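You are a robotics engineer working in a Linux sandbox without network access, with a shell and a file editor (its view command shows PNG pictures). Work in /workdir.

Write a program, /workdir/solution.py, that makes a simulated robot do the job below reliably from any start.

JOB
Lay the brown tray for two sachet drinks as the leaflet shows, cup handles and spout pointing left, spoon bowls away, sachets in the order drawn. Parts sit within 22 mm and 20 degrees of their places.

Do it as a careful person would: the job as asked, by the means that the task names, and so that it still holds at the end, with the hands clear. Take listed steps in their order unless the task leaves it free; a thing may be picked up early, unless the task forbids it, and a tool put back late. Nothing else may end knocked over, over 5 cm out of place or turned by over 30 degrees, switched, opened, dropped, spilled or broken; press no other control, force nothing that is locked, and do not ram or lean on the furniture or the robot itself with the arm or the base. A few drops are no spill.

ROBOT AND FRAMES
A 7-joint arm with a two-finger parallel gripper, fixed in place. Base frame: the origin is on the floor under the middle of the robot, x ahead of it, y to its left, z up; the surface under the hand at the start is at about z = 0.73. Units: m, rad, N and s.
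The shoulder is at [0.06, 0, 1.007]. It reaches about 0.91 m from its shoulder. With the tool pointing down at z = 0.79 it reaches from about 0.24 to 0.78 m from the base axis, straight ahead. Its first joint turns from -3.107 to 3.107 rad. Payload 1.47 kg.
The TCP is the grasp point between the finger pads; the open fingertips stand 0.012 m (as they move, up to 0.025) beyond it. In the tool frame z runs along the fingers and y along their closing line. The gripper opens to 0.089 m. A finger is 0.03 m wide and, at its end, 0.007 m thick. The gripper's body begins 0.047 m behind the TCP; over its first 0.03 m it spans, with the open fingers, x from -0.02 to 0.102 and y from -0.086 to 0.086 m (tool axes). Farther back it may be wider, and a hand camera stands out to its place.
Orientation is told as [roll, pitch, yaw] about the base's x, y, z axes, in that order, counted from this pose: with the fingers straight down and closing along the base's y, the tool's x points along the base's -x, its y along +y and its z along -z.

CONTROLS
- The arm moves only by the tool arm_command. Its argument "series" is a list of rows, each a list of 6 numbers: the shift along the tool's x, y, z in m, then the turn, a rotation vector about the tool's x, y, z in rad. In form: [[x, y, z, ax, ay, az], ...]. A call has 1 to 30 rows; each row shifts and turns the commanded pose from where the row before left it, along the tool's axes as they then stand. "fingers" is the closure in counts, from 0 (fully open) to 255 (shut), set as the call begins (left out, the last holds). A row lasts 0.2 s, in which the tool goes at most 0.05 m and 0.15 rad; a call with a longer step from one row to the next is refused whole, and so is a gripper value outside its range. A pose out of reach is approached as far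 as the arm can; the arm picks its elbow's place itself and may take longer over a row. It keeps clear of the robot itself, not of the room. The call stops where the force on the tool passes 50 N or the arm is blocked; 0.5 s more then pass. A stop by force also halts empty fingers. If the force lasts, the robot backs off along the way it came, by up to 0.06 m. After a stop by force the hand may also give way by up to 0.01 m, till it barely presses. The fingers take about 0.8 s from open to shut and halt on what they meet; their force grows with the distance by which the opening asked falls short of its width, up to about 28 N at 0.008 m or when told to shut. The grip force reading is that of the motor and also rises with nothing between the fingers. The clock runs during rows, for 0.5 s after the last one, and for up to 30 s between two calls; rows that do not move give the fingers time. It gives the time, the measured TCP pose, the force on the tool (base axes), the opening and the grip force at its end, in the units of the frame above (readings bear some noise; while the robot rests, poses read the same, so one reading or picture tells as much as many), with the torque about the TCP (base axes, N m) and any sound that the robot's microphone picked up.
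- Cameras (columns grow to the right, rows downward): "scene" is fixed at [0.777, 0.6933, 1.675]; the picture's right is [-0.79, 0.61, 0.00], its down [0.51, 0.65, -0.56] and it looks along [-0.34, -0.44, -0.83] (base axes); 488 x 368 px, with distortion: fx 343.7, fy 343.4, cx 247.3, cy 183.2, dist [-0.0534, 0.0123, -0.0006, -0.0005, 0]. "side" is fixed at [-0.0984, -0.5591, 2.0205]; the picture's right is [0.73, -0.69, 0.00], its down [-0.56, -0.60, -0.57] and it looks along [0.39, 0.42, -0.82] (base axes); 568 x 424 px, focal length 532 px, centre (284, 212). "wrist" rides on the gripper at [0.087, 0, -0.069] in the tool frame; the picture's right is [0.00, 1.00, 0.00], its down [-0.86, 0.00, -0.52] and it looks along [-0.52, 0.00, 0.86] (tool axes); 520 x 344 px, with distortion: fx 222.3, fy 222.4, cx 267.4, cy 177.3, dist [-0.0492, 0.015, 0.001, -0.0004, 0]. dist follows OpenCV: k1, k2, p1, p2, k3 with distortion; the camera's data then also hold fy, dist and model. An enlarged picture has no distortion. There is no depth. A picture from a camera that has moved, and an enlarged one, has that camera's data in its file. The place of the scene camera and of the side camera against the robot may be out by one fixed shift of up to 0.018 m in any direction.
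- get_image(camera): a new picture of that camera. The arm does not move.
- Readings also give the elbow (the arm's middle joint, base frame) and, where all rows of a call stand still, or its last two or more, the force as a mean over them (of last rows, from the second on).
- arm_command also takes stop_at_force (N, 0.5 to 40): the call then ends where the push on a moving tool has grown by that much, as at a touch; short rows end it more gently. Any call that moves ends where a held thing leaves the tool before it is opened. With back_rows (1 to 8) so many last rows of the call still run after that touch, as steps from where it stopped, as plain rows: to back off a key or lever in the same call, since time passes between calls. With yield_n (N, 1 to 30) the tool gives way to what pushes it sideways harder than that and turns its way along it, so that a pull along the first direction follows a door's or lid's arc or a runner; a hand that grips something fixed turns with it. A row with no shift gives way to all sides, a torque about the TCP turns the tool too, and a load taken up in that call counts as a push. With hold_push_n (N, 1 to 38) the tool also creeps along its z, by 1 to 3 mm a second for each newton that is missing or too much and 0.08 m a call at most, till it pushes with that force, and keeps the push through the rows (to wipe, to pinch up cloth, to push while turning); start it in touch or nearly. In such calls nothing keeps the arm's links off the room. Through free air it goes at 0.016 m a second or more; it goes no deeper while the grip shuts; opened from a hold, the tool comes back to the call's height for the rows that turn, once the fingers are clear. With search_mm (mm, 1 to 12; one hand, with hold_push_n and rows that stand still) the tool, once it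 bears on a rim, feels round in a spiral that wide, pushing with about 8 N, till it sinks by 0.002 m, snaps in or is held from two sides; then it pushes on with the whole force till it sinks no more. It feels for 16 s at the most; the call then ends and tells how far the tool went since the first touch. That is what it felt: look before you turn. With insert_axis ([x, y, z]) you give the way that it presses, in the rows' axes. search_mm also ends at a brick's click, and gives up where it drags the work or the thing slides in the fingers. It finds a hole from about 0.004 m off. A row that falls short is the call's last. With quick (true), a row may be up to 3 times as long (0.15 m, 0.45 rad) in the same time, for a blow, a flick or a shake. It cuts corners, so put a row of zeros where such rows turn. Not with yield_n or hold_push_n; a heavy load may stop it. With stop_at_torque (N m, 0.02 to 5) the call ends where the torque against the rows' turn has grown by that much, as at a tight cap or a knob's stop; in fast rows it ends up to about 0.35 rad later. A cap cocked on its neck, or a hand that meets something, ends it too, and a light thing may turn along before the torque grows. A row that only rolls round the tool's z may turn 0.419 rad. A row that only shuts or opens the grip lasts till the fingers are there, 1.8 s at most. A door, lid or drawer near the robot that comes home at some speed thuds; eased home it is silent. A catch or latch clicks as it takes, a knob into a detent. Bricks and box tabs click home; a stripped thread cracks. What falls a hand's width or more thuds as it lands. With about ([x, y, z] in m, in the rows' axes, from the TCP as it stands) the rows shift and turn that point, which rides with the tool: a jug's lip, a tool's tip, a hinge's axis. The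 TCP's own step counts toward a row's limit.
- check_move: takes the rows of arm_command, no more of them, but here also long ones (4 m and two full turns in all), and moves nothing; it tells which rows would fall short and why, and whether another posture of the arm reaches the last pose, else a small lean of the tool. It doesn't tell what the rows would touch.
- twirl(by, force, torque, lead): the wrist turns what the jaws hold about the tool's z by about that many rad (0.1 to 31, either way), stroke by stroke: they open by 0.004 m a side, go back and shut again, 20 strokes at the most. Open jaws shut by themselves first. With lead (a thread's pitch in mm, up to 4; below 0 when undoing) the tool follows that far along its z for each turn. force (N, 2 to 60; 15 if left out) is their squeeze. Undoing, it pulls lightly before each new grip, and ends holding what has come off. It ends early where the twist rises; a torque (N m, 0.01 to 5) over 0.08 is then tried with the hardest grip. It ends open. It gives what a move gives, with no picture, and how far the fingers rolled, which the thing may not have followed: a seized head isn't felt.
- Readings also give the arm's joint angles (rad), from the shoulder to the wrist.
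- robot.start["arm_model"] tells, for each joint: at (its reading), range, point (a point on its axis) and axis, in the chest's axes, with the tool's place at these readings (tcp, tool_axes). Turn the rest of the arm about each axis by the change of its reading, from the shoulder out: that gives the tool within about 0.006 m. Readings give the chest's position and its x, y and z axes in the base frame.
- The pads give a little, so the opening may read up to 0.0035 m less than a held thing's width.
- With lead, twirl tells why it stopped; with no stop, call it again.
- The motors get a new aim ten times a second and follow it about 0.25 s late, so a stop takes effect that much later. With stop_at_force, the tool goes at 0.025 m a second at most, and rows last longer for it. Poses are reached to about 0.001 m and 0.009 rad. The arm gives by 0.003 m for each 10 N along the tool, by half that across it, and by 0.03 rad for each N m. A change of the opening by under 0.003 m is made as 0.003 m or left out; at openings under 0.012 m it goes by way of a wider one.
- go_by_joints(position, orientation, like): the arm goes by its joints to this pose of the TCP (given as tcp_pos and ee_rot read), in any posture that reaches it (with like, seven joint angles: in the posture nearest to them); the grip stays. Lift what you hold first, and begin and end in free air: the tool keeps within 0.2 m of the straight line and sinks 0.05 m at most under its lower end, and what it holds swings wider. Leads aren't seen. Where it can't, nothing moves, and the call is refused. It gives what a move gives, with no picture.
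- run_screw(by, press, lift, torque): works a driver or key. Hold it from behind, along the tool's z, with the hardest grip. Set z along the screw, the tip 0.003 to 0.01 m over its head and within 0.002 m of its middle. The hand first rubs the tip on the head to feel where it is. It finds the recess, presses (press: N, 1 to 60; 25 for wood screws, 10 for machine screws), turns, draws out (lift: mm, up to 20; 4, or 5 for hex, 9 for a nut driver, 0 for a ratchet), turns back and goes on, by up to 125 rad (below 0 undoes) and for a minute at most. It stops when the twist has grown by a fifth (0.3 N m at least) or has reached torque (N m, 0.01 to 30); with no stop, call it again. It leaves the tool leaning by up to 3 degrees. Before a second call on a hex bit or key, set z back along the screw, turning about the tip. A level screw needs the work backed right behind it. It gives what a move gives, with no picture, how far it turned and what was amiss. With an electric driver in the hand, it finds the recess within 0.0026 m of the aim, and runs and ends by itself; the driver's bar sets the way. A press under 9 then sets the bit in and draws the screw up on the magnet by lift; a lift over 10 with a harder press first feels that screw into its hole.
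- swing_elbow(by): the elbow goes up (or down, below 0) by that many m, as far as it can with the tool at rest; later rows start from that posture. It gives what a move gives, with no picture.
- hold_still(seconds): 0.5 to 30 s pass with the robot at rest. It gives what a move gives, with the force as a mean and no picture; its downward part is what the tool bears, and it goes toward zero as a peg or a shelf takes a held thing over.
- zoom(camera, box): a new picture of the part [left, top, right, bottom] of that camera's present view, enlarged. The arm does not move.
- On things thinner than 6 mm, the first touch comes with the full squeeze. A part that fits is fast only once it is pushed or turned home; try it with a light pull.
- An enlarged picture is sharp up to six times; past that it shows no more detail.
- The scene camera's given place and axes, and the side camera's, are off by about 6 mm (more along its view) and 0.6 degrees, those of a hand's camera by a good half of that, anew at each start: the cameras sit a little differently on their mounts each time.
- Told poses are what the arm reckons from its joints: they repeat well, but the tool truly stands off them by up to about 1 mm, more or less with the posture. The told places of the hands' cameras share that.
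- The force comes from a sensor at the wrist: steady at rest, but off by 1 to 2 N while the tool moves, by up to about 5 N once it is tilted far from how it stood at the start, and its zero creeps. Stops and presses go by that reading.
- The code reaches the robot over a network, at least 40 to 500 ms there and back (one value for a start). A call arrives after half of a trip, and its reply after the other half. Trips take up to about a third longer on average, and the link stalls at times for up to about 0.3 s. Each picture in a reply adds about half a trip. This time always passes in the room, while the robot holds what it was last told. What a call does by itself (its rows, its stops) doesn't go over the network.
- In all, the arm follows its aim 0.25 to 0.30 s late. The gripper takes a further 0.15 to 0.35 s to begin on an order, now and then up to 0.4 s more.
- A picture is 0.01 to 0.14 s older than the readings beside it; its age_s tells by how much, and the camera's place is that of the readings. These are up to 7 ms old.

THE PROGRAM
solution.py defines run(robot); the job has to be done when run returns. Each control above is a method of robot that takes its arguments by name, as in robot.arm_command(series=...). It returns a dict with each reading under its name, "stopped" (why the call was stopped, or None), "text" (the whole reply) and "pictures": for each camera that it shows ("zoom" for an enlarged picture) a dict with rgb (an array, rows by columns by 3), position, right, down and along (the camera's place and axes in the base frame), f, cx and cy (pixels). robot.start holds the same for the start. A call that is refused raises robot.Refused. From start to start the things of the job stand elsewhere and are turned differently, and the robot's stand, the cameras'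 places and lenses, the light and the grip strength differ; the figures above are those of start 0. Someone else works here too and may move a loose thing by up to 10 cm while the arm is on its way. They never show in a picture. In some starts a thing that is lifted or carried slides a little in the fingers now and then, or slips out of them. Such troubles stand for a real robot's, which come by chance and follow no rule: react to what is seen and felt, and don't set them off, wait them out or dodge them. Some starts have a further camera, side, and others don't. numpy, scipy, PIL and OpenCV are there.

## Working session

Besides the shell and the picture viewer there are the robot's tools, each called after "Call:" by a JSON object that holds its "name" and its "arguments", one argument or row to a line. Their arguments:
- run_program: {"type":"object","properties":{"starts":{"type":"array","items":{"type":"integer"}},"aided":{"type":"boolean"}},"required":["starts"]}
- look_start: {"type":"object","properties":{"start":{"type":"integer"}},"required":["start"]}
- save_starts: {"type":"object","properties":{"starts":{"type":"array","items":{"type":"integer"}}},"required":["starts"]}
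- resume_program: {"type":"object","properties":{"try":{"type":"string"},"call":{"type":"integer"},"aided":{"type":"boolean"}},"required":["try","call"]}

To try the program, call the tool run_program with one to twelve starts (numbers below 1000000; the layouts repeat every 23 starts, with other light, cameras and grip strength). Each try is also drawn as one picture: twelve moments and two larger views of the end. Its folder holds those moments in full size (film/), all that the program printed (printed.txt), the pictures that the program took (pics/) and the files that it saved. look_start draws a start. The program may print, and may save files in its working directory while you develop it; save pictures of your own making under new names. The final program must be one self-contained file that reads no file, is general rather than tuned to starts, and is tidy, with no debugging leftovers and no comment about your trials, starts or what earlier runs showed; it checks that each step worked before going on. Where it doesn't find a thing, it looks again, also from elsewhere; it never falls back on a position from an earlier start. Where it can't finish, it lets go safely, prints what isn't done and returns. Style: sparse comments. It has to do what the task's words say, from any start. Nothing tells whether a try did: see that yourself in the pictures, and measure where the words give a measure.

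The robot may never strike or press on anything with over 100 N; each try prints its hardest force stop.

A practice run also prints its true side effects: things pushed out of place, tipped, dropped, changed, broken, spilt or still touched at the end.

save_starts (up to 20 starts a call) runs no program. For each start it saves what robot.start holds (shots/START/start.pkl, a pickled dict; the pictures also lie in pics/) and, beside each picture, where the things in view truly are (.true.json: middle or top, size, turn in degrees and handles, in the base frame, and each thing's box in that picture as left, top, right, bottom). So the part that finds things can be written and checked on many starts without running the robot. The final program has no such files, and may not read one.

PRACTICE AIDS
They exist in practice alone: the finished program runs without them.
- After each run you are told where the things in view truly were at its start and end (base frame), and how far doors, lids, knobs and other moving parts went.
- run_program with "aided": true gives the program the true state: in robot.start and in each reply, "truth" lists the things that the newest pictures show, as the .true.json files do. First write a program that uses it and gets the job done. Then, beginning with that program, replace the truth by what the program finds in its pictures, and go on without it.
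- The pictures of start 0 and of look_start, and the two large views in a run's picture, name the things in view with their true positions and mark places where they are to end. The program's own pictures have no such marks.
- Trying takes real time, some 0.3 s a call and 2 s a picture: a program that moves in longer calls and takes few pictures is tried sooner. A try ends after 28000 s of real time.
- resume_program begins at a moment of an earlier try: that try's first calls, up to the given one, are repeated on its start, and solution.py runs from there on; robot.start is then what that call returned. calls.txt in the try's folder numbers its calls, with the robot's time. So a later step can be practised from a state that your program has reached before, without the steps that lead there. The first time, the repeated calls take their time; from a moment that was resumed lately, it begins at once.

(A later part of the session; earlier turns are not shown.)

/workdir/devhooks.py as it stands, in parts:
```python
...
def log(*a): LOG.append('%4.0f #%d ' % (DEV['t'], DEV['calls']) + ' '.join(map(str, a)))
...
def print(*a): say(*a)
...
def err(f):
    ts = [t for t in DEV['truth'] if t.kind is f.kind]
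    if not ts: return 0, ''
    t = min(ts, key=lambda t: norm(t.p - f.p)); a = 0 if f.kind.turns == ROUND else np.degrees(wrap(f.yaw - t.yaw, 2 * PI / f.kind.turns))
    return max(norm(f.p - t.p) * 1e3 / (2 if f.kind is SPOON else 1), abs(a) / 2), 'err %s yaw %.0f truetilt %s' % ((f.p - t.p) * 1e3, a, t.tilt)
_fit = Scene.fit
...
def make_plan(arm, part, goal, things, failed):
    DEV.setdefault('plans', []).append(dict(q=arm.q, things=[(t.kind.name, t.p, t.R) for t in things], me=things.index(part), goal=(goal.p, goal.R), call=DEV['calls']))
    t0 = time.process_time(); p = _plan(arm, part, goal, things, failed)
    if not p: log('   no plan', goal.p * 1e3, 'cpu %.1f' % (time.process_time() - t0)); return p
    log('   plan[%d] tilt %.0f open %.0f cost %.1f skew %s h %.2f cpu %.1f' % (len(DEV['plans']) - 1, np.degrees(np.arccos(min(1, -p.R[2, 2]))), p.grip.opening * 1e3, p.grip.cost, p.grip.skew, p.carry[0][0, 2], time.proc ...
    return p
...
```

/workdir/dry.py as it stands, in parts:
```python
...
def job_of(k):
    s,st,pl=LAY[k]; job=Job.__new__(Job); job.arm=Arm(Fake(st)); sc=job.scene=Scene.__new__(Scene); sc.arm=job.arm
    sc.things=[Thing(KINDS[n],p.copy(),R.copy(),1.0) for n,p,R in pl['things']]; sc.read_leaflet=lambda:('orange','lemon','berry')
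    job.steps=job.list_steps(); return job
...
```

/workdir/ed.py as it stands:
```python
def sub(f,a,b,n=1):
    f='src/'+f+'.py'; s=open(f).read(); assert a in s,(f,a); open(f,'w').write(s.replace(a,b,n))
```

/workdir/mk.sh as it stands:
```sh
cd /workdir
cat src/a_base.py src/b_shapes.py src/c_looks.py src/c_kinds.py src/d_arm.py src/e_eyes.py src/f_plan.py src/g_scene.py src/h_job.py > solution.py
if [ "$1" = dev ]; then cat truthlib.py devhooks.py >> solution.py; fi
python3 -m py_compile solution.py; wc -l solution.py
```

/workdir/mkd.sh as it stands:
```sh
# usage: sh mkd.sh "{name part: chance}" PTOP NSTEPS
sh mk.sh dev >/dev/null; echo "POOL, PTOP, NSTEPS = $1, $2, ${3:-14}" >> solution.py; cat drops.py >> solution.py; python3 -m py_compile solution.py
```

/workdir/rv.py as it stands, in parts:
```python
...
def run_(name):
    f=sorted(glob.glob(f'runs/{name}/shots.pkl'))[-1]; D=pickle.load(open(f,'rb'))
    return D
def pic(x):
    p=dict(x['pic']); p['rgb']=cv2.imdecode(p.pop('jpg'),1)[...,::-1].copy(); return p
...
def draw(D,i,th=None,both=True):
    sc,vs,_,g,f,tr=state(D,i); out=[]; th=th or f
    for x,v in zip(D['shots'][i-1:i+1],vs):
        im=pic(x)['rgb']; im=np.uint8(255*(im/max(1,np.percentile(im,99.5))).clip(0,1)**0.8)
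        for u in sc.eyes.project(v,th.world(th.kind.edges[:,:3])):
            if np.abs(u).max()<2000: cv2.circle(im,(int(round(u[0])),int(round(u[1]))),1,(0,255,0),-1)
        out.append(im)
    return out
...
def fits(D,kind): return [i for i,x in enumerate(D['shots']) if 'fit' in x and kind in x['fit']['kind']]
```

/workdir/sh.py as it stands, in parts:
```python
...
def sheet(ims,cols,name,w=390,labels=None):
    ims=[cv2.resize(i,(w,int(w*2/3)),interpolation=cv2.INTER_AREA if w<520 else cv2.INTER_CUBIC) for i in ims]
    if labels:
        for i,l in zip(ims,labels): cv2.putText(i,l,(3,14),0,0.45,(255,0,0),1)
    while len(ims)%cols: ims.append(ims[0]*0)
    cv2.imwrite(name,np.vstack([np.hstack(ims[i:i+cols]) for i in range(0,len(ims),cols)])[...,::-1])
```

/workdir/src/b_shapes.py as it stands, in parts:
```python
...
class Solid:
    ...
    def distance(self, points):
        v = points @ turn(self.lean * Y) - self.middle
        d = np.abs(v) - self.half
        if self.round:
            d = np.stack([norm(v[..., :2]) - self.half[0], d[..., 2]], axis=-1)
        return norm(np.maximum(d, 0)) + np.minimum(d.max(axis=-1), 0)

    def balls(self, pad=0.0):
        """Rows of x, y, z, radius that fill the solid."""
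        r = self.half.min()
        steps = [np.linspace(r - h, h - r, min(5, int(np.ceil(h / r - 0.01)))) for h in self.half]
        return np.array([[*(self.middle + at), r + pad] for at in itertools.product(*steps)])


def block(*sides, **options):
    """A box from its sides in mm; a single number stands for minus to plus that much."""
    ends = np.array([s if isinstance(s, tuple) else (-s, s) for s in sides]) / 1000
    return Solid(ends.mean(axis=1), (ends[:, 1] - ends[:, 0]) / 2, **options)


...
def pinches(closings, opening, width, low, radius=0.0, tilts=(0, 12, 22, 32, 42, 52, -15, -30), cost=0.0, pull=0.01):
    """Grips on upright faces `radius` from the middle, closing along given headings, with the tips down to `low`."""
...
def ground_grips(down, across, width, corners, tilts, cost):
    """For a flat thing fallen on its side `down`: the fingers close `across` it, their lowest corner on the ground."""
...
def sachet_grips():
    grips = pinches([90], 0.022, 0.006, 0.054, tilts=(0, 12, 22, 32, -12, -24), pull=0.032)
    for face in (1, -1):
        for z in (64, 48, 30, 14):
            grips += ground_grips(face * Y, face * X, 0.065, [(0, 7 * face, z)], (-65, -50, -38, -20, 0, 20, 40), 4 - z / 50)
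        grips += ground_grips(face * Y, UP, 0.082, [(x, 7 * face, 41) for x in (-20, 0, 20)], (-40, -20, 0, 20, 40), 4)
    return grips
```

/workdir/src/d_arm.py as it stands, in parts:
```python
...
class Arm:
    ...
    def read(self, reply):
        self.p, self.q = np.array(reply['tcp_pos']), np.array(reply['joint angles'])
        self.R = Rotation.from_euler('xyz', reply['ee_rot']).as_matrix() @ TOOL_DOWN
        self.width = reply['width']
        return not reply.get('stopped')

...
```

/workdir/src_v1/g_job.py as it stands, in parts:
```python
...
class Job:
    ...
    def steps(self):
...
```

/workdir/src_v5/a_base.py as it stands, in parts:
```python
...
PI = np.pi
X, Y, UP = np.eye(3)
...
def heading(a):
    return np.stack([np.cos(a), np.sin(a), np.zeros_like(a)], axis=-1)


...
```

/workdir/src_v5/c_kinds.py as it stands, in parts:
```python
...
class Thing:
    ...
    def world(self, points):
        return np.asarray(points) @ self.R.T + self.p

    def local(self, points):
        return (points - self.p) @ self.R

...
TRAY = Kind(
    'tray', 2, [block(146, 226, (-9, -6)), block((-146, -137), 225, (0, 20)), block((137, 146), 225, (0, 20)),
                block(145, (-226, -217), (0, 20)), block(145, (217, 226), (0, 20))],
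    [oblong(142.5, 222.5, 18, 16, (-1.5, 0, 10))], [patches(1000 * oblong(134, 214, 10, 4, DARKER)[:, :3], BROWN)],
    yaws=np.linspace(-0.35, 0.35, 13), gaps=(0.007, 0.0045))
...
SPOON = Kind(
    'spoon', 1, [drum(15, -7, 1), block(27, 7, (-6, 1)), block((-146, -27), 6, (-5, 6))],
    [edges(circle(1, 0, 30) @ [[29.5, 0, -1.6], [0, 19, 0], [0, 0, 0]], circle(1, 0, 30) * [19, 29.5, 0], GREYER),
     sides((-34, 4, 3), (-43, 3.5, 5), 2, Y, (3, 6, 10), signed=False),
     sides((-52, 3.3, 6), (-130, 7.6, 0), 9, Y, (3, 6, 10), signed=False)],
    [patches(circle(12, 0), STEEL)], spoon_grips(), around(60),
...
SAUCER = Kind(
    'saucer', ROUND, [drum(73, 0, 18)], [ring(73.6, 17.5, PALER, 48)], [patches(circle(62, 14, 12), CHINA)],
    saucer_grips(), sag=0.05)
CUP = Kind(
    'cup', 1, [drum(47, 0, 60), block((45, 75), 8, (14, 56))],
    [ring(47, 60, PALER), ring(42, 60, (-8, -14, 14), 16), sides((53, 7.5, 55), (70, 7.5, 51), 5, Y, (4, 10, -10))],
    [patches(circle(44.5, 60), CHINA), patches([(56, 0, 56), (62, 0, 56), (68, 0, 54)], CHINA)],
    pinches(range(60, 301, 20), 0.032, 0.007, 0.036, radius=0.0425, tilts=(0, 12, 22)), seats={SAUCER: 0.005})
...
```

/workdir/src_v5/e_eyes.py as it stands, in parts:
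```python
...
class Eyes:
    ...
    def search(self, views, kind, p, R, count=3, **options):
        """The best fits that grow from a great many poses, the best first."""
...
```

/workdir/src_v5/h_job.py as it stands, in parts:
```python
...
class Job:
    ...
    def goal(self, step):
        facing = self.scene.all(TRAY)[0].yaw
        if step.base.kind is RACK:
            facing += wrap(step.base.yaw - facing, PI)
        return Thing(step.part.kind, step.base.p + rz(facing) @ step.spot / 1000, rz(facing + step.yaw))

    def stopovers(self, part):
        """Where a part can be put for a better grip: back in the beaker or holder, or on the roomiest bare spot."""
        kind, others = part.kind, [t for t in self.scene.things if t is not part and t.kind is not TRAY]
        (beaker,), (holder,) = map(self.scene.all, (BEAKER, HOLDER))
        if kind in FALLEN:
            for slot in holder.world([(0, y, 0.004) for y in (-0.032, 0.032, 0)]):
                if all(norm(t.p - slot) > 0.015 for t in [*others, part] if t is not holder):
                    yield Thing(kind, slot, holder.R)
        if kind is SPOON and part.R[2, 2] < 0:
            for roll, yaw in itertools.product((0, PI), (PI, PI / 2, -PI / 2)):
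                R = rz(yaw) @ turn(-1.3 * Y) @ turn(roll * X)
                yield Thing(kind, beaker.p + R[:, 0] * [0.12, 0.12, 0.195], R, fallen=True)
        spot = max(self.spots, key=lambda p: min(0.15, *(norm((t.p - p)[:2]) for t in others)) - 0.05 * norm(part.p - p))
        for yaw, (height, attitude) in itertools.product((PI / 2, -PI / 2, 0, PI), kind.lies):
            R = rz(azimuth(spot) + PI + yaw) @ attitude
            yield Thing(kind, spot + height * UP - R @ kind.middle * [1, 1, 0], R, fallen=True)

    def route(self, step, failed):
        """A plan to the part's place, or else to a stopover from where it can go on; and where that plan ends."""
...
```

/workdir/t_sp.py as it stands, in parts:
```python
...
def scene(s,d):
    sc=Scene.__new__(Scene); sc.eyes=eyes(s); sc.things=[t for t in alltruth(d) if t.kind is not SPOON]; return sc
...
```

View /workdir/pics/m1.png

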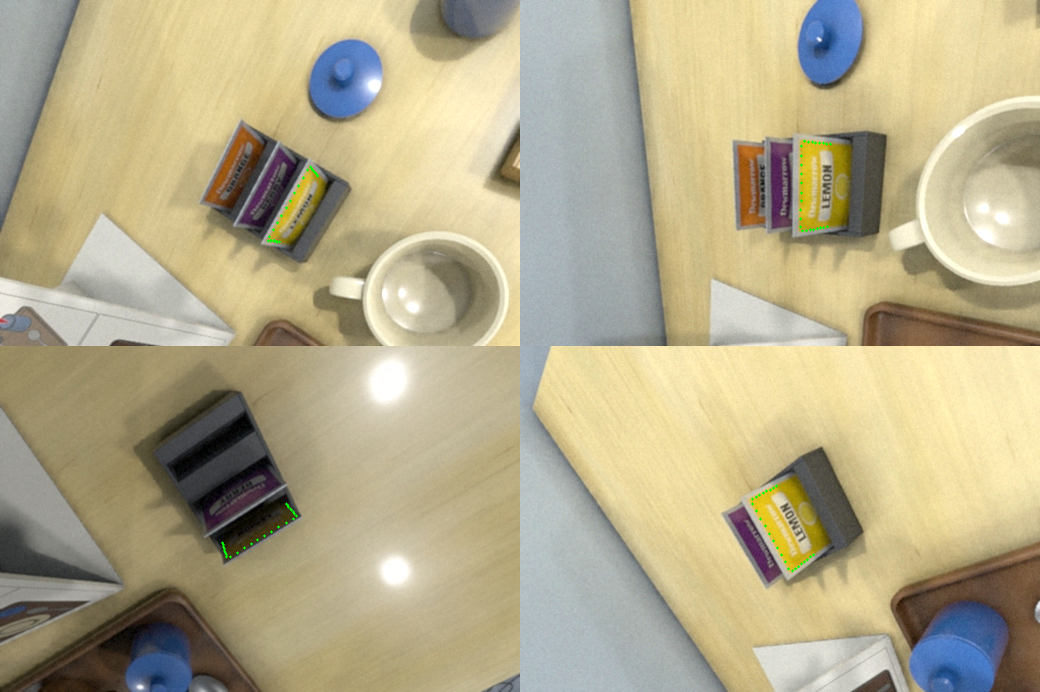

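```bash
cd /workdir && python3 - <<'E'
from ed import sub
sub('b_shapes', '''def sachet_grips():
    grips = pinches([90], 0.022, 0.006, 0.054, tilts=(0, 12, 22, 32, -12, -24), pull=0.032)
    for face in (1, -1):
        for z in (64, 48, 30, 14):
            grips += ground_grips(face * Y, face * X, 0.065, [(0, 7 * face, z)], (-65, -50, -38, -20, 0, 20, 40), 4 - z / 50)
        grips += ground_grips(face * Y, UP, 0.082, [(x, 7 * face, 41) for x in (-20, 0, 20)], (-40, -20, 0, 20, 40), 4)
    return grips
''', '''def sachet_grips():
    """By its faces; by its edges only as a last resort, as when it lies flat."""
    grips = []
    for opening, cost in ((0.022, 0), (0.015, 1)):
        grips += pinches([90], opening, 0.006, 0.054, tilts=(0, 12, 22, 32, -12, -24), cost=cost, pull=0.032)
    for face in (1, -1):
        for z in (64, 48, 30, 14):
            grips += ground_grips(face * Y, face * X, 0.065, [(0, 7 * face, z)], (-65, -50, -38, -20, 0, 20, 40), 15 - z / 50)
        grips += ground_grips(face * Y, UP, 0.082, [(x, 7 * face, 41) for x in (-20, 0, 20)], (-40, -20, 0, 20, 40), 15)
    return grips
''')
E
sh mk.sh dev; cat pdiag.py | head -30; cat rplan.py | head -30; cat drops.py
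```

```text
1324 solution.py
exec(open('tdiag.py').read().split("if __name__=='__main__':\n  for k")[0])
D=run_(sys.argv[1]); arm=Arm(Fake(ST))
for k in map(int,sys.argv[2:]):
    pl=D['plans'][k]; things=[Thing(KINDS[n],p,R) for n,p,R in pl['things']]; part=things[pl['me']]; arm.q=pl['q']
    goal=Thing(part.kind,*pl['goal'],fallen=bool(os.environ.get('F')))
    print(k,part.kind.name,part.p,part.R[:,0],part.R[:,2],'goal',goal.p,goal.R[:,0],goal.R[:,2]); diag(arm,part,goal,things)
exec(open('tplan.py').read().split("if __name__=='__main__':\n  for k")[0])
for a in sys.argv[1:]:
    name,call=a.split(':'); D=run_(name); pl=[p for p in D['plans'] if p['call']==int(call)][0]
    job=Job.__new__(Job); sc=job.scene=Scene.__new__(Scene); job.arm=sc.arm=Arm(Fake(ST)); job.arm.q=pl['q']; sc.read_leaflet=lambda:('orange','lemon','berry')
    sc.things=[Thing(KINDS[n],p,R,1.0) for n,p,R in pl['things']]; th=sc.things[pl['me']]; th.fallen=True
    step=[s for s in job.list_steps() if s.part is th][0]; job.spots=[p+0.005*UP*(n=='tray') for n,p,R in D['plans'][0]['things'] if n in('tray','saucer','cup')]
    t0=time.time(); out=[]
    for rnd in range(4):
        try: p,goal=job.route(step,[])
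        except Trouble: out.append('NO WAY'); break
        final=norm(goal.p-job.goal(step).p)<1e-6
        out.append(('final ' if final else 'flat ' if goal.fallen else 'slot ')+desc(p)+' |')
        if final: break
        th.p,th.R,th.fallen=goal.p,goal.R,goal.fallen
    print(a,th.kind.name,*out,'cpu %.0f'%(time.time()-t0),flush=True)


# dev only: lets chosen parts go on their way, so that the recovery can be practised
NAMES = {'pot': 'hot water pot', 'rack': 'sachet rack'}
DROP = dict(rng=None)
_bring = Job.bring
def bring(self, part, plan, goal):
    if DROP['rng'] is None:
        DROP['rng'] = np.random.default_rng(int(np.asarray(self.robot.start['pictures']['wrist']['rgb'], dtype=np.int64).sum()))
    name, rng, arm = DEV['tag'], DROP['rng'], self.arm
    key = next((k for k in POOL if k in name and ('lid' in k) == ('lid' in name)), None)
    if goal.fallen or part.fallen and DROP.get(name) or key is None or rng.random() > POOL[key] or DROP.get(name): return _bring(self, part, plan, goal)
    DROP[name] = 1
    points, axes = plan.carry; n = 1 if rng.random() < PTOP else int(rng.integers(2, len(points) - 1))
    arm.move([plan.pull, points[0]], [plan.R, axes[0]], step=0.015)
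    if n > 1: arm.move(points[1:n], axes[1:n])
    arm.move(points[n - 1:n + 2], axes[n - 1:n + 2], fingers=int(np.interp(min(OPEN, plan.grip.width + 0.02), [0, 0.0192, 0.044, OPEN], [255, 200, 128, 0])))
    try: self.lost(part, plan)
    except Trouble: pass
    guess = part.p; self.scene.look(guess, 0.25, 0.4)
    ts = [t for t in SHOTS[-1]['truth'] if t['name'] == NAMES.get(part.kind.name, part.kind.name) and 'centre' in t]
    t = min(ts, key=lambda t: norm(np.array(t['centre']) - guess)) if ts else {}
    say('DROP[%d]' % (len(SHOTS) - 1), name, n, 'at', np.array(t.get('centre', [0, 0, 0])) * 1e3, 'tilt', t.get('tilt'))
    raise Trouble('dropped')
Job.bring = bring
_lay2 = Job.lay
def lay2(self, step):
    try: _lay2(self, step)
    except Trouble as e:
        if 'nowhere' in str(e): step.tries += 12
        if 'no way' in str(e): step.tries += 4
        if str(e) != 'dropped': raise
Job.lay = lay2
_steps = Job.list_steps
Job.list_steps = lambda self: _steps(self)[:NSTEPS]
_say = say
def say(*a): (log if str(a[0]).startswith(('  fit', 'SWEEP', '   sound')) else _say)(*a)
```

```bash
cd /workdir && grep -n "plan\[1[45]\]" runs/040_start631/log.txt | cut -c1-60; OMP_NUM_THREADS=1 python3 rplan.py 040_start631:475 037_start430:571 2>&1 | cut -c1-250; for r in 037_start430 037_start431 037_start433 037_start434; do echo == $r; grep -E "DROP|sachet:|end .*sachet|stop .*sachet" runs/$r/log.txt | cut -c1-110 | head -24; done
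```

```text
142: 767 #475    plan[14] tilt 25 open 75 cost 3.3 skew 0.0 
149: 821 #496    plan[15] tilt 40 open 75 cost 3.2 skew 0.0 
040_start631:475 lemon sachet final tilt 0 cost 1.0 open 15 h 17 | cpu 0
037_start430:571 berry sachet NO WAY cpu 41
== 037_start430
 759 #419    end orange sachet [-0.7  2.9  0. ] yaw 0 tilt 0 True
 796 #440 DROP[144] lemon sachet 5 at [ 500. -376.  735.] tilt 90
 897 #469 lemon sachet: its way was barred
 966 #494    end lemon sachet [  79.8 -457.8   -5. ] yaw 90 tilt 0 False
1023 #515 lemon sachet: its way was barred
1073 #538    end lemon sachet [-1.2 -0.9  0. ] yaw -1 tilt 0 True
1116 #559 DROP[171] berry sachet 13 at [ 366. -131.  811.] tilt 53
1133 #571 berry sachet: no way to move it
1330 #639 berry sachet: no way to move it
1370 #647 berry sachet: no way to move it
== 037_start431
 754 #418    end orange sachet [-4.4  2.   0. ] yaw -0 tilt 0 True
 792 #439 DROP[144] lemon sachet 11 at [396.   8. 803.] tilt 87
 861 #467    end lemon sachet [  84.9 -462.4   -5. ] yaw 88 tilt 0 False
 909 #490    end lemon sachet [-1.3  4.2  0. ] yaw -0 tilt 0 True
 950 #511 DROP[163] berry sachet 17 at [482.  70. 752.] tilt 69
 989 #527 berry sachet: the fingers met something
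1074 #551    end berry sachet [ 149.8 -430.5   -5. ] yaw 88 tilt 0 False
1122 #574    end berry sachet [-3.  -1.7  0. ] yaw -0 tilt 0 True
== 037_start433
 688 #420    end orange sachet [-1.3  2.1  0. ] yaw 1 tilt 0 True
 730 #443    end lemon sachet [-0.5 -3.7  0. ] yaw 0 tilt 0 True
 764 #464 DROP[150] berry sachet 3 at [ 518. -427.  735.] tilt 90
 795 #477 berry sachet: the fingers met something
 826 #490 berry sachet: the fingers met something
 862 #503 berry sachet: the fingers met something
 904 #516 berry sachet: the fingers met something
 953 #529 berry sachet: the fingers met something
 997 #542 berry sachet: the fingers met something
1044 #555 berry sachet: the fingers met something
1092 #568 berry sachet: the fingers met something
1141 #581 berry sachet: the fingers met something
1186 #593 berry sachet: the fingers met something
1232 #606 berry sachet: the fingers met something
== 037_start434
 739 #433    end orange sachet [-2.  -0.9  0. ] yaw -2 tilt 0 True
 772 #454 DROP[151] lemon sachet 6 at [ 476. -110.  767.] tilt 90
 896 #510 lemon sachet: the lemon sachet is nowhere to be seen
 938 #531 DROP[184] berry sachet 11 at [ 400. -101.  765.] tilt 45
 976 #550 berry sachet: it slipped in the fingers
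1009 #564 berry sachet: the grip missed
1201 #652 berry sachet: the berry sachet is nowhere to be seen
```

```bash
cd /workdir && cat tplan.py | cut -c1-220 | head -40; python3 - <<'E'
import glob,re
import numpy as np
for f in sorted(glob.glob('runs/0[234]*/log.txt')):
    L=open(f).read().split('\n')
    if 'DROP' in '\n'.join(L): continue
    for i,l in enumerate(L):
        m=re.search(r'fit\[\d+\] (.*?) \d\.\d\d at \[(.*?)\] moved \[(.*?)\]',l)
        if m and int(l.split()[0])>190 and m[1] not in('spoon',) and 'sachet' not in m[1]:
            d=np.array(m[3].split(),float); p=np.array(m[2].split(),float)
            if np.hypot(*d[:2])>25 and not any('slipped' in x for x in L[i-6:i]): print(f[5:17],m[1],p[:2].round(),d[:2].round(),'|d| %.0f r %.0f->%.0f'%(np.hypot(*d[:2]),np.hypot(*(p-d)[:2]),np.hypot(*p[:2])))
E
```

```text
exec(open('tcase.py').read().split("if __name__")[0]); exec(open('src/h_job.py').read())
import re
LAY=pickle.load(open('data/lay.pkl','rb'))
class Fake:
    def __init__(s,st): s.start=st
ST=pickle.load(open('shots/0/start.pkl','rb'))
FITS=pickle.load(open('data/casefits.pkl','rb')) if os.path.exists('data/casefits.pkl') else {}
def setup(k):
    c,sc,th,vs=case(k); job=Job.__new__(Job); job.arm=sc.arm=Arm(Fake(ST)); job.scene=sc; sc.read_leaflet=lambda:('orange','lemon','berry')
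    if k not in FITS:
        t0=time.time(); f=sc.fit(vs,th,th); report(k,c,f,t0); FITS[k]=(f.p,f.R); pickle.dump(FITS,open('data/casefits.pkl','wb'))
    th.p,th.R=FITS[k]
    for t in sc.things:
        if 'sachet' in t.kind.name and t is not th and t.kind is not HOLDER and not sc.all(HOLDER)[0].covers(t.p): t.p=np.array([0.5,-0.9,TABLE])
    step=[s for s in job.list_steps() if s.part is th][0]
    s0=int(re.search(r'start(\d+)',c['run'])[1])%23; job.spots=[p+0.005*UP*(n=='tray') for n,p,R in LAY[s0][2]['things'] if n in('tray','saucer','cup')]
    return job,step
def desc(p): return 'tilt %.0f cost %.1f open %.0f h %.0f'%(np.degrees(np.arccos(min(1,-p.R[2,2]))),p.grip.cost,p.grip.opening*1e3,(p.carry[0][0,2]-TABLE)*100)
if __name__=='__main__':
  for k in map(int,sys.argv[1:]):
    job,step=setup(k); th=step.part; t0=time.time(); out=[]
    for rnd in range(3):
        try: p,goal=job.route(step,[])
        except Trouble: out.append('NO WAY'); break
        out.append(('stop ' if goal.fallen else 'final ')+desc(p))
        if not goal.fallen or goal.p[2]>0.8: break
        out.append(str(goal.p)); th.p,th.R=goal.p,goal.R
    print('  ->',k,th.kind.name,*out,'cpu %.0f'%(time.time()-t0),flush=True)
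021_start301 pot [620. 391.] [-26. -95.] |d| 98 r 808->733
021_start305 pot [577. 357.] [45. -4.] |d| 45 r 643->679
021_start305 pot [577. 352.] [44. -9.] |d| 45 r 643->676
021_start305 sugar bowl [ 762. -378.] [ 73. -50.] |d| 89 r 763->851
021_start305 pot [577. 356.] [44. -4.] |d| 44 r 643->678
021_start305 pot [577. 357.] [44. -4.] |d| 45 r 643->678
021_start305 pot [153. -80.] [-64.  30.] |d| 70 r 243->173
021_start305 pot [578. 356.] [46. -5.] |d| 46 r 643->679
021_start305 pot [578. 356.] [46. -4.] |d| 46 r 643->679
021_start305 pot [182. -88.] [-36.  21.] |d| 42 r 244->203
021_start305 pot [576. 357.] [44. -4.] |d| 44 r 643->678
021_start305 pot [577. 356.] [45. -5.] |d| 45 r 643->678
021_start305 pot [779. -82.] [-89. -18.] |d| 91 r 871->784
021_start305 pot [ 188. -124.] [-30. -10.] |d| 32 r 247->226
021_start305 pot [578. 357.] [46. -4.] |d| 46 r 643->680
021_start305 pot [577. 357.] [44. -4.] |d| 44 r 643->678
021_start305 pot [789. -85.] [-80. -22.] |d| 83 r 871->793
021_start305 pot [ 151. -152.] [-66.  74.] |d| 99 r 313->214
021_start305 pot [578. 357.] [45. -4.] |d| 45 r 643->679
021_start305 pot [578. 357.] [45. -4.] |d| 45 r 643->679
021_start305 pot [147. -97.] [-66.  14.] |d| 68 r 241->176
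021_start305 pot [575. 356.] [43. -5.] |d| 43 r 643->676
021_start305 pot [577. 357.] [45. -4.] |d| 45 r 643->679
021_start305 pot [180.  26.] [-38. 122.] |d| 128 r 238->182
021_start310 cup [478. 273.] [-80.  -9.] |d| 80 r 625->551
021_start311 cup [ 471. -341.] [-47. -22.] |d| 52 r 608->581
038_start602 saucer [281. 393.] [-21.  79.] |d| 82 r 436->483
038_start605 pot [622. 404.] [-36.  46.] |d| 58 r 749->742
038_start609 sugar bowl [ 611. -455.] [-65.  55.] |d| 85 r 847->762
038_start611 rack [ 622. -443.] [60. 39.] |d| 72 r 740->764
039_start612 saucer [402. 394.] [59. 73.] |d| 94 r 469->563
039_start616 sugar bowl [ 606. -413.] [-51. -66.] |d| 83 r 743->733
039_start619 saucer [437. 296.] [76. 25.] |d| 80 r 451->528
039_start621 saucer [397. 490.] [36. 90.] |d| 97 r 539->631
039_start622 sugar lid [ 392. -518.] [80. 16.] |d| 82 r 619->650
040_start619 saucer [415. 252.] [ 54. -20.] |d| 58 r 452->486
040_start629 pot lid [349. 640.] [-16.  93.] |d| 94 r 658->729
041_start0/l saucer [ 336. -346.] [-17. -58.] |d| 61 r 455->482
041_start309 rack [ 379. -455.] [-64.  20.] |d| 67 r 649->592
041_start505 sugar bowl [ 651. -506.] [ 31. -80.] |d| 86 r 752->825
041_start600 sugar bowl [ 645. -427.] [ 88. -31.] |d| 93 r 684->774
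041_start604 cup [403. 390.] [-64. -11.] |d| 65 r 615->561
```

```bash
cd /workdir && cat > tmove.py <<'E'
exec(open('dry.py').read().split("if __name__=='__main__':\n  for k")[0])
N=int(os.environ.get('N',3)); rng=np.random.default_rng(int(os.environ.get('SEED',0)))
def foot(t): return np.vstack([s.balls() for s in t.kind.solids])
def free(part,things,margin):
    b=foot(part); b[:,:3]=part.world(b[:,:3])
    for t in things:
        if t is part: continue
        loc=t.local(b[:,:3])
        if t.kind is TRAY:
            if (block(146,226,(0,200)).distance(loc)-b[:,3]).min()<margin: return False
        elif min((s.distance(loc)-b[:,3]).min() for s in t.kind.solids)<margin: return False
    return 0.24<part.p[0]<0.86
bad=[]
for k in map(int,sys.argv[1:]):
    job=job_of(k); things=job.scene.things; job.spots=[t.p+0.005*UP*(t.kind is TRAY) for t in things if t.kind in(TRAY,SAUCER,CUP)]; n=0; t0=time.time()
    for i,step in enumerate(job.steps[:11]):
        part=step.part; goal=job.goal(step); p0=part.p
        if part.kind is not SPOON:
            for _ in range(N):
                for _ in range(50):
                    part.p=p0+rng.uniform(0.05,0.1)*heading(rng.uniform(0,2*PI))
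                    if free(part,things,0.008): break
                else: continue
                n+=1; p=make_plan(job.arm,part,goal,things,[])
                if not p:
                    step.troubles=3
                    try: p2,g=job.route(step,[]); res='stopover'
                    except Trouble: res='NO WAY'
                    step.troubles=0
                    print('  ',k,step.name,(p0[:2]*1e3).round(),'->',(part.p[:2]*1e3).round(),'r %.0f'%(1e3*np.hypot(*part.p[:2])),'yaw %.0f'%np.degrees(part.yaw),res,flush=True)
                    bad.append((k,i,[(t.kind.name,t.p,t.R) for t in things],things.index(part)))
        part.p,part.R=goal.p,goal.R
    print(k,n,'%.0fs'%(time.time()-t0),flush=True)
pickle.dump(bad,open('data/bad_%s.pkl'%sys.argv[1],'wb'))
E
(OMP_NUM_THREADS=1 timeout 570 python3 tmove.py 0 1 2 3 4 5 6 7 8 9 10 11 > o1.txt 2>&1 & OMP_NUM_THREADS=1 timeout 570 python3 tmove.py 12 13 14 15 16 17 18 19 20 21 22 > o2.txt 2>&1; wait); cat o1.txt o2.txt | cut -c1-150
```

```text
   0 pot lid [737. 477.] -> [751. 570.] r 943 yaw 0 NO WAY
0 27 13s
1 27 8s
2 25 7s
   3 rack [ 817. -326.] -> [ 793. -277.] r 840 yaw 76 NO WAY
3 27 8s
4 27 8s
   5 sugar bowl [ 742. -484.] -> [ 744. -579.] r 943 yaw 0 NO WAY
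   5 sugar bowl [ 742. -484.] -> [ 784. -546.] r 956 yaw 0 NO WAY
5 27 13s
6 27 8s
7 27 8s
8 27 9s
9 27 8s
10 27 9s
11 27 8s
12 27 10s
13 27 8s
   14 rack [ 761. -392.] -> [ 833. -356.] r 906 yaw 13 NO WAY
14 27 11s
   15 rack [ 815. -403.] -> [ 820. -486.] r 954 yaw 151 NO WAY
15 27 8s
16 27 8s
17 27 8s
   18 pot [742. 466.] -> [807. 530.] r 965 yaw 20 NO WAY
18 27 12s
19 27 23s
20 27 8s
   21 pot [782. 295.] -> [844. 296.] r 894 yaw 108 NO WAY
21 27 8s
22 27 8s
```

```bash
cd /workdir && sh mkd.sh "{'lid':0.9,'rack':0.8,'bowl':0.7,'saucer':0.4}" 0.1 11
```

```text
(no output)
```

Call:
{"name": "run_program", "arguments": {
  "starts": [440,441,442,443],
  "aided": true
}}

```text
start 440: the program ran to its end; ended at 1161 s after 642 calls; force stops 0; side effects: none; picture: runs/042_start440/film.png
truly, at the start (base frame, m): serving tray middle [0.47, -0.01, 0.74], turned -90.0 degrees; saucer middle [0.352, 0.325, 0.739], turned -97.0 degrees; cup middle [0.529, 0.294, 0.76], turned -25.0 degrees; spoon middle [0.537, 0.426, 0.809], turned -178.0 degrees; saucer middle [0.342, -0.399, 0.739], turned 107.0 degrees; cup middle [0.529, -0.314, 0.76], turned 25.0 degrees; spoon middle [0.547, 0.445, 0.809], turned 120.0 degrees; sachet rack middle [0.817, -0.325, 0.746], turned 76.0 degrees; orange sachet middle [0.696, -0.325, 0.775], turned -90.0 degrees; lemon sachet middle [0.632, -0.325, 0.775], turned -90.0 degrees; berry sachet middle [0.664, -0.325, 0.775], turned -90.0 degrees; hot water pot middle [0.756, 0.365, 0.776], turned -30.0 degrees; pot lid middle [0.327, 0.491, 0.744], turned -109.0 degrees; sugar bowl middle [0.556, -0.504, 0.757], turned -61.0 degrees; sugar lid middle [0.426, -0.567, 0.743], turned 137.0 degrees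; spoon pot middle [0.555, 0.43, 0.78], turned -112.0 degrees
truly, at the end (base frame, m): serving tray middle [0.47, -0.01, 0.74], turned -90.0 degrees; saucer middle [0.408, 0.131, 0.744], turned 158.0 degrees; cup middle [0.411, 0.147, 0.77], turned 90.0 degrees; spoon middle [0.43, -0.181, 0.742], turned -5.0 degrees; saucer middle [0.407, -0.077, 0.744], turned -163.0 degrees; cup middle [0.409, -0.067, 0.77], turned 90.0 degrees; spoon middle [0.424, 0.016, 0.742], turned 10.0 degrees; sachet rack middle [0.556, 0.137, 0.751], turned -179.0 degrees; orange sachet middle [0.696, -0.325, 0.775], turned -90.0 degrees; lemon sachet middle [0.632, -0.325, 0.775], turned -90.0 degrees; berry sachet middle [0.664, -0.325, 0.775], turned -90.0 degrees; hot water pot middle [0.563, -0.055, 0.781], turned -91.0 degrees; pot lid middle [0.432, 0.031, 0.758], turned -149.0 degrees; sugar bowl middle [0.567, -0.179, 0.762], turned -30.0 degrees; sugar lid middle [0.568, -0.179, 0.797], turned -167.0 degrees; leaflet middle [0.809, -0.009, 0.863], turned -88.0 degrees
truly, parts that move: light switch rocker turns from -7 (shut) to 7 (open) degrees: 7 at the start, 7 to 7 on the way, 7 at the end
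DROP[104] rack 12 at [ 496. -119.  763.] tilt 14
DROP[133] sugar lid 13 at [ 511. -334.  743.] tilt 0
sugar lid: it has been moved
DROP[153] pot lid 19 at [432.  31. 758.] tilt 129
The tray is laid.
t 1160 calls 642 pics 248 cpu 187 real 652

start 441: the program ran to its end; ended at 1074 s after 626 calls; force stops 0; side effects: none; picture: runs/042_start441/film.png
truly, at the start (base frame, m): serving tray middle [0.455, -0.069, 0.74], turned -88.0 degrees; saucer middle [0.303, 0.314, 0.739], turned -101.0 degrees; cup middle [0.476, 0.242, 0.76], turned -18.0 degrees; spoon middle [0.48, 0.369, 0.809], turned -158.0 degrees; saucer middle [0.291, -0.44, 0.739], turned -101.0 degrees; cup middle [0.451, -0.395, 0.76], turned 77.0 degrees; spoon middle [0.482, 0.39, 0.809], turned 139.0 degrees; sachet rack middle [0.56, -0.532, 0.746], turned -171.0 degrees; orange sachet middle [0.646, -0.375, 0.775], turned -90.0 degrees; lemon sachet middle [0.582, -0.375, 0.775], turned -90.0 degrees; berry sachet middle [0.614, -0.375, 0.775], turned -90.0 degrees; hot water pot middle [0.65, 0.363, 0.776], turned 150.0 degrees; pot lid middle [0.284, 0.511, 0.743], turned 62.0 degrees; sugar bowl middle [0.665, -0.505, 0.757], turned -66.0 degrees; sugar lid middle [0.308, -0.593, 0.743], turned -54.0 degrees; spoon pot middle [0.495, 0.379, 0.78], turned -93.0 degrees
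truly, at the end (base frame, m): serving tray middle [0.455, -0.069, 0.74], turned -88.0 degrees; saucer middle [0.392, 0.068, 0.744], turned 173.0 degrees; cup middle [0.397, 0.085, 0.77], turned 88.0 degrees; spoon middle [0.417, -0.249, 0.742], turned 7.0 degrees; saucer middle [0.397, -0.142, 0.744], turned -1.0 degrees; cup middle [0.397, -0.131, 0.77], turned 92.0 degrees; spoon middle [0.412, -0.034, 0.742], turned 1.0 degrees; sachet rack middle [0.54, 0.077, 0.751], turned -178.0 degrees; orange sachet middle [0.646, -0.375, 0.775], turned -90.0 degrees; lemon sachet middle [0.582, -0.375, 0.775], turned -90.0 degrees; berry sachet middle [0.614, -0.375, 0.775], turned -90.0 degrees; hot water pot middle [0.547, -0.114, 0.781], turned -88.0 degrees; pot lid middle [0.546, -0.109, 0.834], turned -10.0 degrees; sugar bowl middle [0.559, -0.223, 0.764], turned -35.0 degrees; sugar lid middle [0.308, -0.593, 0.743], turned -54.0 degrees; leaflet middle [0.746, -0.11, 0.863], turned -94.0 degrees
truly, parts that move: light switch rocker turns from -7 (shut) to 7 (open) degrees: 7 at the start, 7 to 7 on the way, 7 at the end
DROP[76] left saucer 7 at [341. 254. 739.] tilt 0
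DROP[89] right saucer 18 at [ 403. -185.  745.] tilt 1
DROP[102] sugar bowl 18 at [ 559. -223.  764.] tilt 90
sugar bowl: the sugar bowl is nowhere to be seen
DROP[143] rack 16 at [466. -35. 764.] tilt 10
DROP[172] pot lid 10 at [413. 234. 743.] tilt 0
Not finished: not laid: sugar bowl, sugar lid
t 1074 calls 626 pics 228 cpu 152 real 590

start 442: the program ran to its end; ended at 2577 s after 1484 calls; force stops 0; side effects: none; picture: runs/042_start442/film.png
truly, at the start (base frame, m): serving tray middle [0.47, -0.06, 0.74], turned -90.0 degrees; saucer middle [0.346, 0.3, 0.739], turned -95.0 degrees; cup middle [0.548, 0.249, 0.76], turned -20.0 degrees; spoon middle [0.507, 0.392, 0.809], turned -161.0 degrees; saucer middle [0.353, -0.399, 0.739], turned -96.0 degrees; cup middle [0.532, -0.372, 0.76], turned 29.0 degrees; spoon middle [0.511, 0.413, 0.809], turned 137.0 degrees; sachet rack middle [0.46, -0.547, 0.746], turned -104.0 degrees; orange sachet middle [0.696, -0.375, 0.775], turned -90.0 degrees; lemon sachet middle [0.632, -0.375, 0.775], turned -90.0 degrees; berry sachet middle [0.664, -0.375, 0.775], turned -90.0 degrees; hot water pot middle [0.714, 0.255, 0.776], turned -7.0 degrees; pot lid middle [0.642, 0.436, 0.744], turned -63.0 degrees; sugar bowl middle [0.741, -0.486, 0.757], turned -54.0 degrees; sugar lid middle [0.323, -0.573, 0.743], turned -18.0 degrees; spoon pot middle [0.523, 0.401, 0.78], turned -95.0 degrees
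truly, at the end (base frame, m): serving tray middle [0.47, -0.059, 0.74], turned -90.0 degrees; saucer middle [0.408, 0.078, 0.744], turned -171.0 degrees; cup middle [0.412, 0.093, 0.77], turned 90.0 degrees; spoon middle [0.442, -0.263, 0.742], turned 4.0 degrees; saucer middle [0.413, -0.13, 0.744], turned -61.0 degrees; cup middle [0.413, -0.123, 0.77], turned 90.0 degrees; spoon middle [0.427, -0.024, 0.742], turned 0.0 degrees; sachet rack middle [0.558, 0.085, 0.751], turned 1.0 degrees; orange sachet middle [0.696, -0.375, 0.775], turned -90.0 degrees; lemon sachet middle [0.632, -0.375, 0.775], turned -90.0 degrees; berry sachet middle [0.664, -0.375, 0.775], turned -90.0 degrees; hot water pot middle [0.555, -0.097, 0.781], turned -99.0 degrees; pot lid middle [0.543, 0.004, 0.749], turned 97.0 degrees; sugar bowl middle [0.567, -0.23, 0.762], turned -69.0 degrees; sugar lid middle [0.567, -0.23, 0.797], turned 10.0 degrees; leaflet middle [0.763, -0.11, 0.863], turned -93.0 degrees
truly, parts that move: light switch rocker turns from -7 (shut) to 7 (open) degrees: 7 at the start, 7 to 7 on the way, 7 at the end
DROP[83] right saucer 15 at [ 420. -202.  745.] tilt 1
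DROP[110] rack 4 at [ 380. -485.  746.] tilt 0
DROP[139] sugar lid 2 at [ 335. -552.  743.] tilt 0
DROP[152] pot lid 18 at [543.   3. 749.] tilt 146
pot lid: it has been moved
pot lid: it has been moved
pot lid: the grip missed
pot lid: the grip missed
pot lid: the grip missed
pot lid: the grip missed
pot lid: the grip missed
pot lid: the grip missed
pot lid: the grip missed
pot lid: the grip missed
pot lid: the grip missed
right spoon: the grip missed
right spoon: the grip missed
right spoon: the fingers met something
right spoon: the fingers met something
right spoon: the grip missed
right spoon: the fingers met something
right spoon: the fingers met something
right spoon: the fingers met something
right spoon: the fingers met something
right spoon: the fingers met something
right spoon: the fingers met something
Not finished: not laid: right spoon, pot lid
t 2577 calls 1484 pics 607 cpu 690 real 1638

start 443: the program ran to its end; ended at 945 s after 546 calls; force stops 0; side effects: none; picture: runs/042_start443/film.png
truly, at the start (base frame, m): serving tray middle [0.42, 0.09, 0.74], turned -90.0 degrees; saucer middle [0.311, 0.425, 0.739], turned -95.0 degrees; cup middle [0.479, 0.395, 0.76], turned -25.0 degrees; spoon middle [0.489, 0.516, 0.809], turned -157.0 degrees; saucer middle [0.304, -0.235, 0.739], turned -99.0 degrees; cup middle [0.479, -0.214, 0.76], turned 25.0 degrees; spoon middle [0.492, 0.537, 0.809], turned 140.0 degrees; sachet rack middle [0.456, -0.369, 0.746], turned 14.0 degrees; orange sachet middle [0.646, -0.225, 0.775], turned -90.0 degrees; lemon sachet middle [0.582, -0.225, 0.775], turned -90.0 degrees; berry sachet middle [0.614, -0.225, 0.775], turned -90.0 degrees; hot water pot middle [0.696, 0.487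, 0.776], turned -141.0 degrees; pot lid middle [0.309, 0.569, 0.744], turned -130.0 degrees; sugar bowl middle [0.688, -0.329, 0.757], turned 142.0 degrees; sugar lid middle [0.293, -0.415, 0.743], turned 128.0 degrees; leaflet middle [0.707, 0.124, 0.863], turned -84.0 degrees
truly, at the end (base frame, m): serving tray middle [0.42, 0.09, 0.74], turned -90.0 degrees; saucer middle [0.362, 0.235, 0.744], turned -157.0 degrees; cup middle [0.366, 0.25, 0.77], turned 85.0 degrees; spoon middle [0.378, -0.081, 0.742], turned -1.0 degrees; saucer middle [0.362, 0.023, 0.744], turned -69.0 degrees; cup middle [0.367, 0.032, 0.77], turned 90.0 degrees; spoon middle [0.377, 0.126, 0.742], turned 5.0 degrees; sachet rack middle [0.507, 0.237, 0.751], turned 180.0 degrees; orange sachet middle [0.646, -0.225, 0.775], turned -90.0 degrees; lemon sachet middle [0.582, -0.225, 0.775], turned -90.0 degrees; berry sachet middle [0.614, -0.225, 0.775], turned -90.0 degrees; hot water pot middle [0.509, 0.046, 0.781], turned -90.0 degrees; pot lid middle [0.511, 0.049, 0.834], turned 117.0 degrees; sugar bowl middle [0.516, -0.078, 0.762], turned 157.0 degrees; sugar lid middle [0.516, -0.078, 0.797], turned 137.0 degrees; leaflet middle [0.707, 0.124, 0.863], turned -84.0 degrees
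DROP[78] left saucer 9 at [309. 332. 753.] tilt 22
DROP[135] sugar lid 2 at [ 304. -399.  744.] tilt 0
sugar lid: it has been moved
DROP[152] pot lid 8 at [385. 386. 743.] tilt 0
pot lid: it slipped in the fingers
The tray is laid.
t 945 calls 546 pics 190 cpu 88 real 492
```

```bash
cd /workdir && grep -A12 "DROP\[153" runs/042_start440/log.txt | cut -c1-150; grep -A16 "DROP\[152" runs/042_start442/log.txt | cut -c1-150;  grep -h "fit.*pot lid" runs/04[01]*/log.txt | awk '{z=$0; sub(/.*at \[/,"",z); split(z,a,"]"); n=split(a[1],b," "); print (b[n]>800?"on":"off"), $6}' | sort | awk '{v[$1]=v[$1]" "$2} END{for(k in v) print k, v[k]}' | cut -c1-420; python3 - <<'E'
exec(open('rv.py').read())
ims=[]
for n,i in (('042_start440',153),('042_start442',152),('042_start441',102)):
    D=run_(n); im=pic(D['shots'][i])['rgb']; ims.append(im)
    j=[k for k in fits(D,'pot lid' if n!='042_start441' else 'bowl') if k>i][0]; ims+=draw(D,j)
sheet(ims,3,'pics/m1.png',430)
E
```

```text
 835 #454 DROP[153] pot lid 19 at [432.  31. 758.] tilt 129
 835 #454 LAY pot lid
 838 #458   fit[155] pot 0.48 at [563.7 -49.6 735. ] moved [3.2 2.5 0. ] yaw 89 tilt 0 err [0.6 1.1 0. ] yaw 0 truetilt 0 cpu 0.3
 843 #462   fit[157] pot lid 0.25 at [475.6  29.4 718.6] moved [-86.3  80.8 -11.4] yaw 91 tilt 36 err [43.6 -1.6  5.6] yaw 0 truetilt 129 cpu 2.9
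 850 #466   fit[159] pot lid 0.20 at [479.3  29.2 718.6] moved [ 3.8 -0.2  0. ] yaw 91 tilt 36 err [47.3 -1.8  5.6] yaw 0 truetilt 129 cpu 2.8
 857 #470   fit[161] pot lid 0.23 at [567.8 -46.6 794.4] moved [ 6.   4.8 64.4] yaw 60 tilt 27 err [135.8 -77.6  81.4] yaw 0 truetilt 129 cpu 2.6
 863 #474   fit[163] pot lid 0.29 at [563.6 -49.5 798.9] moved [-4.2 -2.9  4.5] yaw 103 tilt 11 err [131.6 -80.5  85.9] yaw 0 truetilt 129 cpu 2.5
 863 #474 SWEEP 0.1 pot lid
 892 #488   fit[170] pot lid 0.40 at [563.9 -50.8 821. ] moved [-2.3  3.7  0. ] yaw 0 tilt 0 err [131.9 -81.8 108. ] yaw 0 truetilt 129 cpu 2.7
 898 #492   fit[172] pot lid 0.24 at [564.3 -48.  801.1] moved [ 3.7 26.5 66.1] yaw -167 tilt 13 err [132.3 -79.   88.1] yaw 0 truetilt 129 cpu 3.3
 906 #496   fit[174] pot lid 0.35 at [563.8 -49.2 801.1] moved [-0.5 -1.2  0. ] yaw -167 tilt 13 err [131.8 -80.2  88.1] yaw 0 truetilt 129 cpu 2.5
 913 #500   fit[176] pot lid 0.22 at [504.5 765.2 787.3] moved [102.1  41.1 -55.9] yaw -51 tilt 11 err [ 72.5 734.2  74.3] yaw 0 truetilt 129 cpu 2.7
 920 #504   fit[178] pot lid 0.22 at [503.9 765.7 787.3] moved [-0.6  0.5  0. ] yaw -51 tilt 11 err [ 71.9 734.7  74.3] yaw 0 truetilt 129 cpu 2.8
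 780 #466 DROP[152] pot lid 18 at [543.   3. 749.] tilt 146
 780 #466 LAY pot lid
 783 #470   fit[154] pot 0.56 at [555.8 -95.1 735. ] moved [-3.3  9.2  0. ] yaw 81 tilt 0 err [ 0.2 -1.3  0. ] yaw 0 truetilt 0 cpu 0.3
 787 #474   fit[156] pot lid 0.20 at [547.3  -3.4 763.6] moved [-15.9  73.5  33.6] yaw 164 tilt 27 err [ 4.3 -6.4 52.6] yaw 0 truetilt 146 cpu 3.1
 793 #478   fit[158] pot lid 0.24 at [556.  -90.6 824.3] moved [  8.8 -87.2  60.8] yaw -0 tilt 25 err [ 13.  -93.6 113.3] yaw 0 truetilt 146 cpu 2.9
 799 #482   fit[160] pot lid 0.29 at [555.7 -95.4 821. ] moved [-0.3 -4.8 -3.3] yaw 0 tilt 0 err [ 12.7 -98.4 110. ] yaw 0 truetilt 146 cpu 2.8
 805 #486   fit[162] pot lid 0.20 at [547.4  -3.8 765.1] moved [-15.8  73.   35.1] yaw 121 tilt 27 err [ 4.4 -6.8 54.1] yaw 0 truetilt 146 cpu 2.8
 812 #490   fit[164] pot lid 0.20 at [556.3 -93.1 818.2] moved [  8.9 -89.3  53.1] yaw 1 tilt 19 err [ 13.3 -96.1 107.2] yaw 0 truetilt 146 cpu 2.7
 818 #494   fit[166] pot lid 0.30 at [555.9 -96.  818.2] moved [-0.4 -2.9  0. ] yaw 1 tilt 19 err [ 12.9 -99.  107.2] yaw 0 truetilt 146 cpu 2.6
 818 #494 SWEEP 0.1 pot lid
 846 #508   fit[173] pot lid 0.34 at [556.1 -95.2 813.7] moved [-0.9  2.4 -7.3] yaw -83 tilt 18 err [ 13.1 -98.2 102.7] yaw 0 truetilt 146 cpu 2.9
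 852 #512   fit[175] pot lid 0.29 at [555.3 -92.2 808.4] moved [  9.6 -96.3  73.4] yaw -2 tilt 18 err [ 12.3 -95.2  97.4] yaw 0 truetilt 146 cpu 3.1
 859 #516   fit[177] pot lid 0.34 at [555.2 -93.1 808.4] moved [-0.1 -0.9  0. ] yaw -2 tilt 18 err [ 12.2 -96.1  97.4] yaw 0 truetilt 146 cpu 2.7
 866 #520   fit[179] pot lid 0.14 at [404.5 688.8 848.8] moved [2. 3. 0.] yaw 111 tilt 41 err [-138.5  685.8  137.8] yaw 0 truetilt 146 cpu 3.1
 866 #520 SWEEP -0.1 pot lid
 895 #534   fit[186] pot lid 0.35 at [556.1 -95.6 817. ] moved [ 0.9  0.7 -4. ] yaw 46 tilt 6 err [ 13.1 -98.6 106. ] yaw 0 truetilt 146 cpu 2.5
 901 #538   fit[188] pot lid 0.23 at [ 499.6 -255.6  724.7] moved [ 4.2 -3.1 -0.8] yaw -16 tilt 34 err [ -43.4 -258.6   13.7] yaw 0 truetilt 146 cpu 2
on  0.54 0.54 0.55 0.55 0.55 0.55 0.55 0.56 0.56 0.56 0.56 0.56 0.56 0.57 0.57 0.58 0.59 0.59 0.59 0.59 0.60 0.61 0.61 0.61 0.61 0.61 0.62 0.62 0.62 0.62 0.63 0.63 0.63 0.64 0.64 0.64 0.65 0.66 0.66 0.67 0.67 0.67 0.68 0.69 0.70 0.70 0.70 0.70
off  0.63 0.64 0.64 0.64 0.64 0.67 0.67 0.67 0.68 0.68 0.68 0.68 0.69 0.69 0.69 0.69 0.69 0.69 0.70 0.70 0.70 0.70 0.70 0.70 0.70 0.70 0.70 0.70 0.70 0.71 0.71 0.71 0.71 0.71 0.71 0.71 0.71 0.72 0.72 0.72 0.72 0.72 0.72 0.72 0.72 0.72 0.73 0.73 0.73 0.73 0.73 0.73
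```

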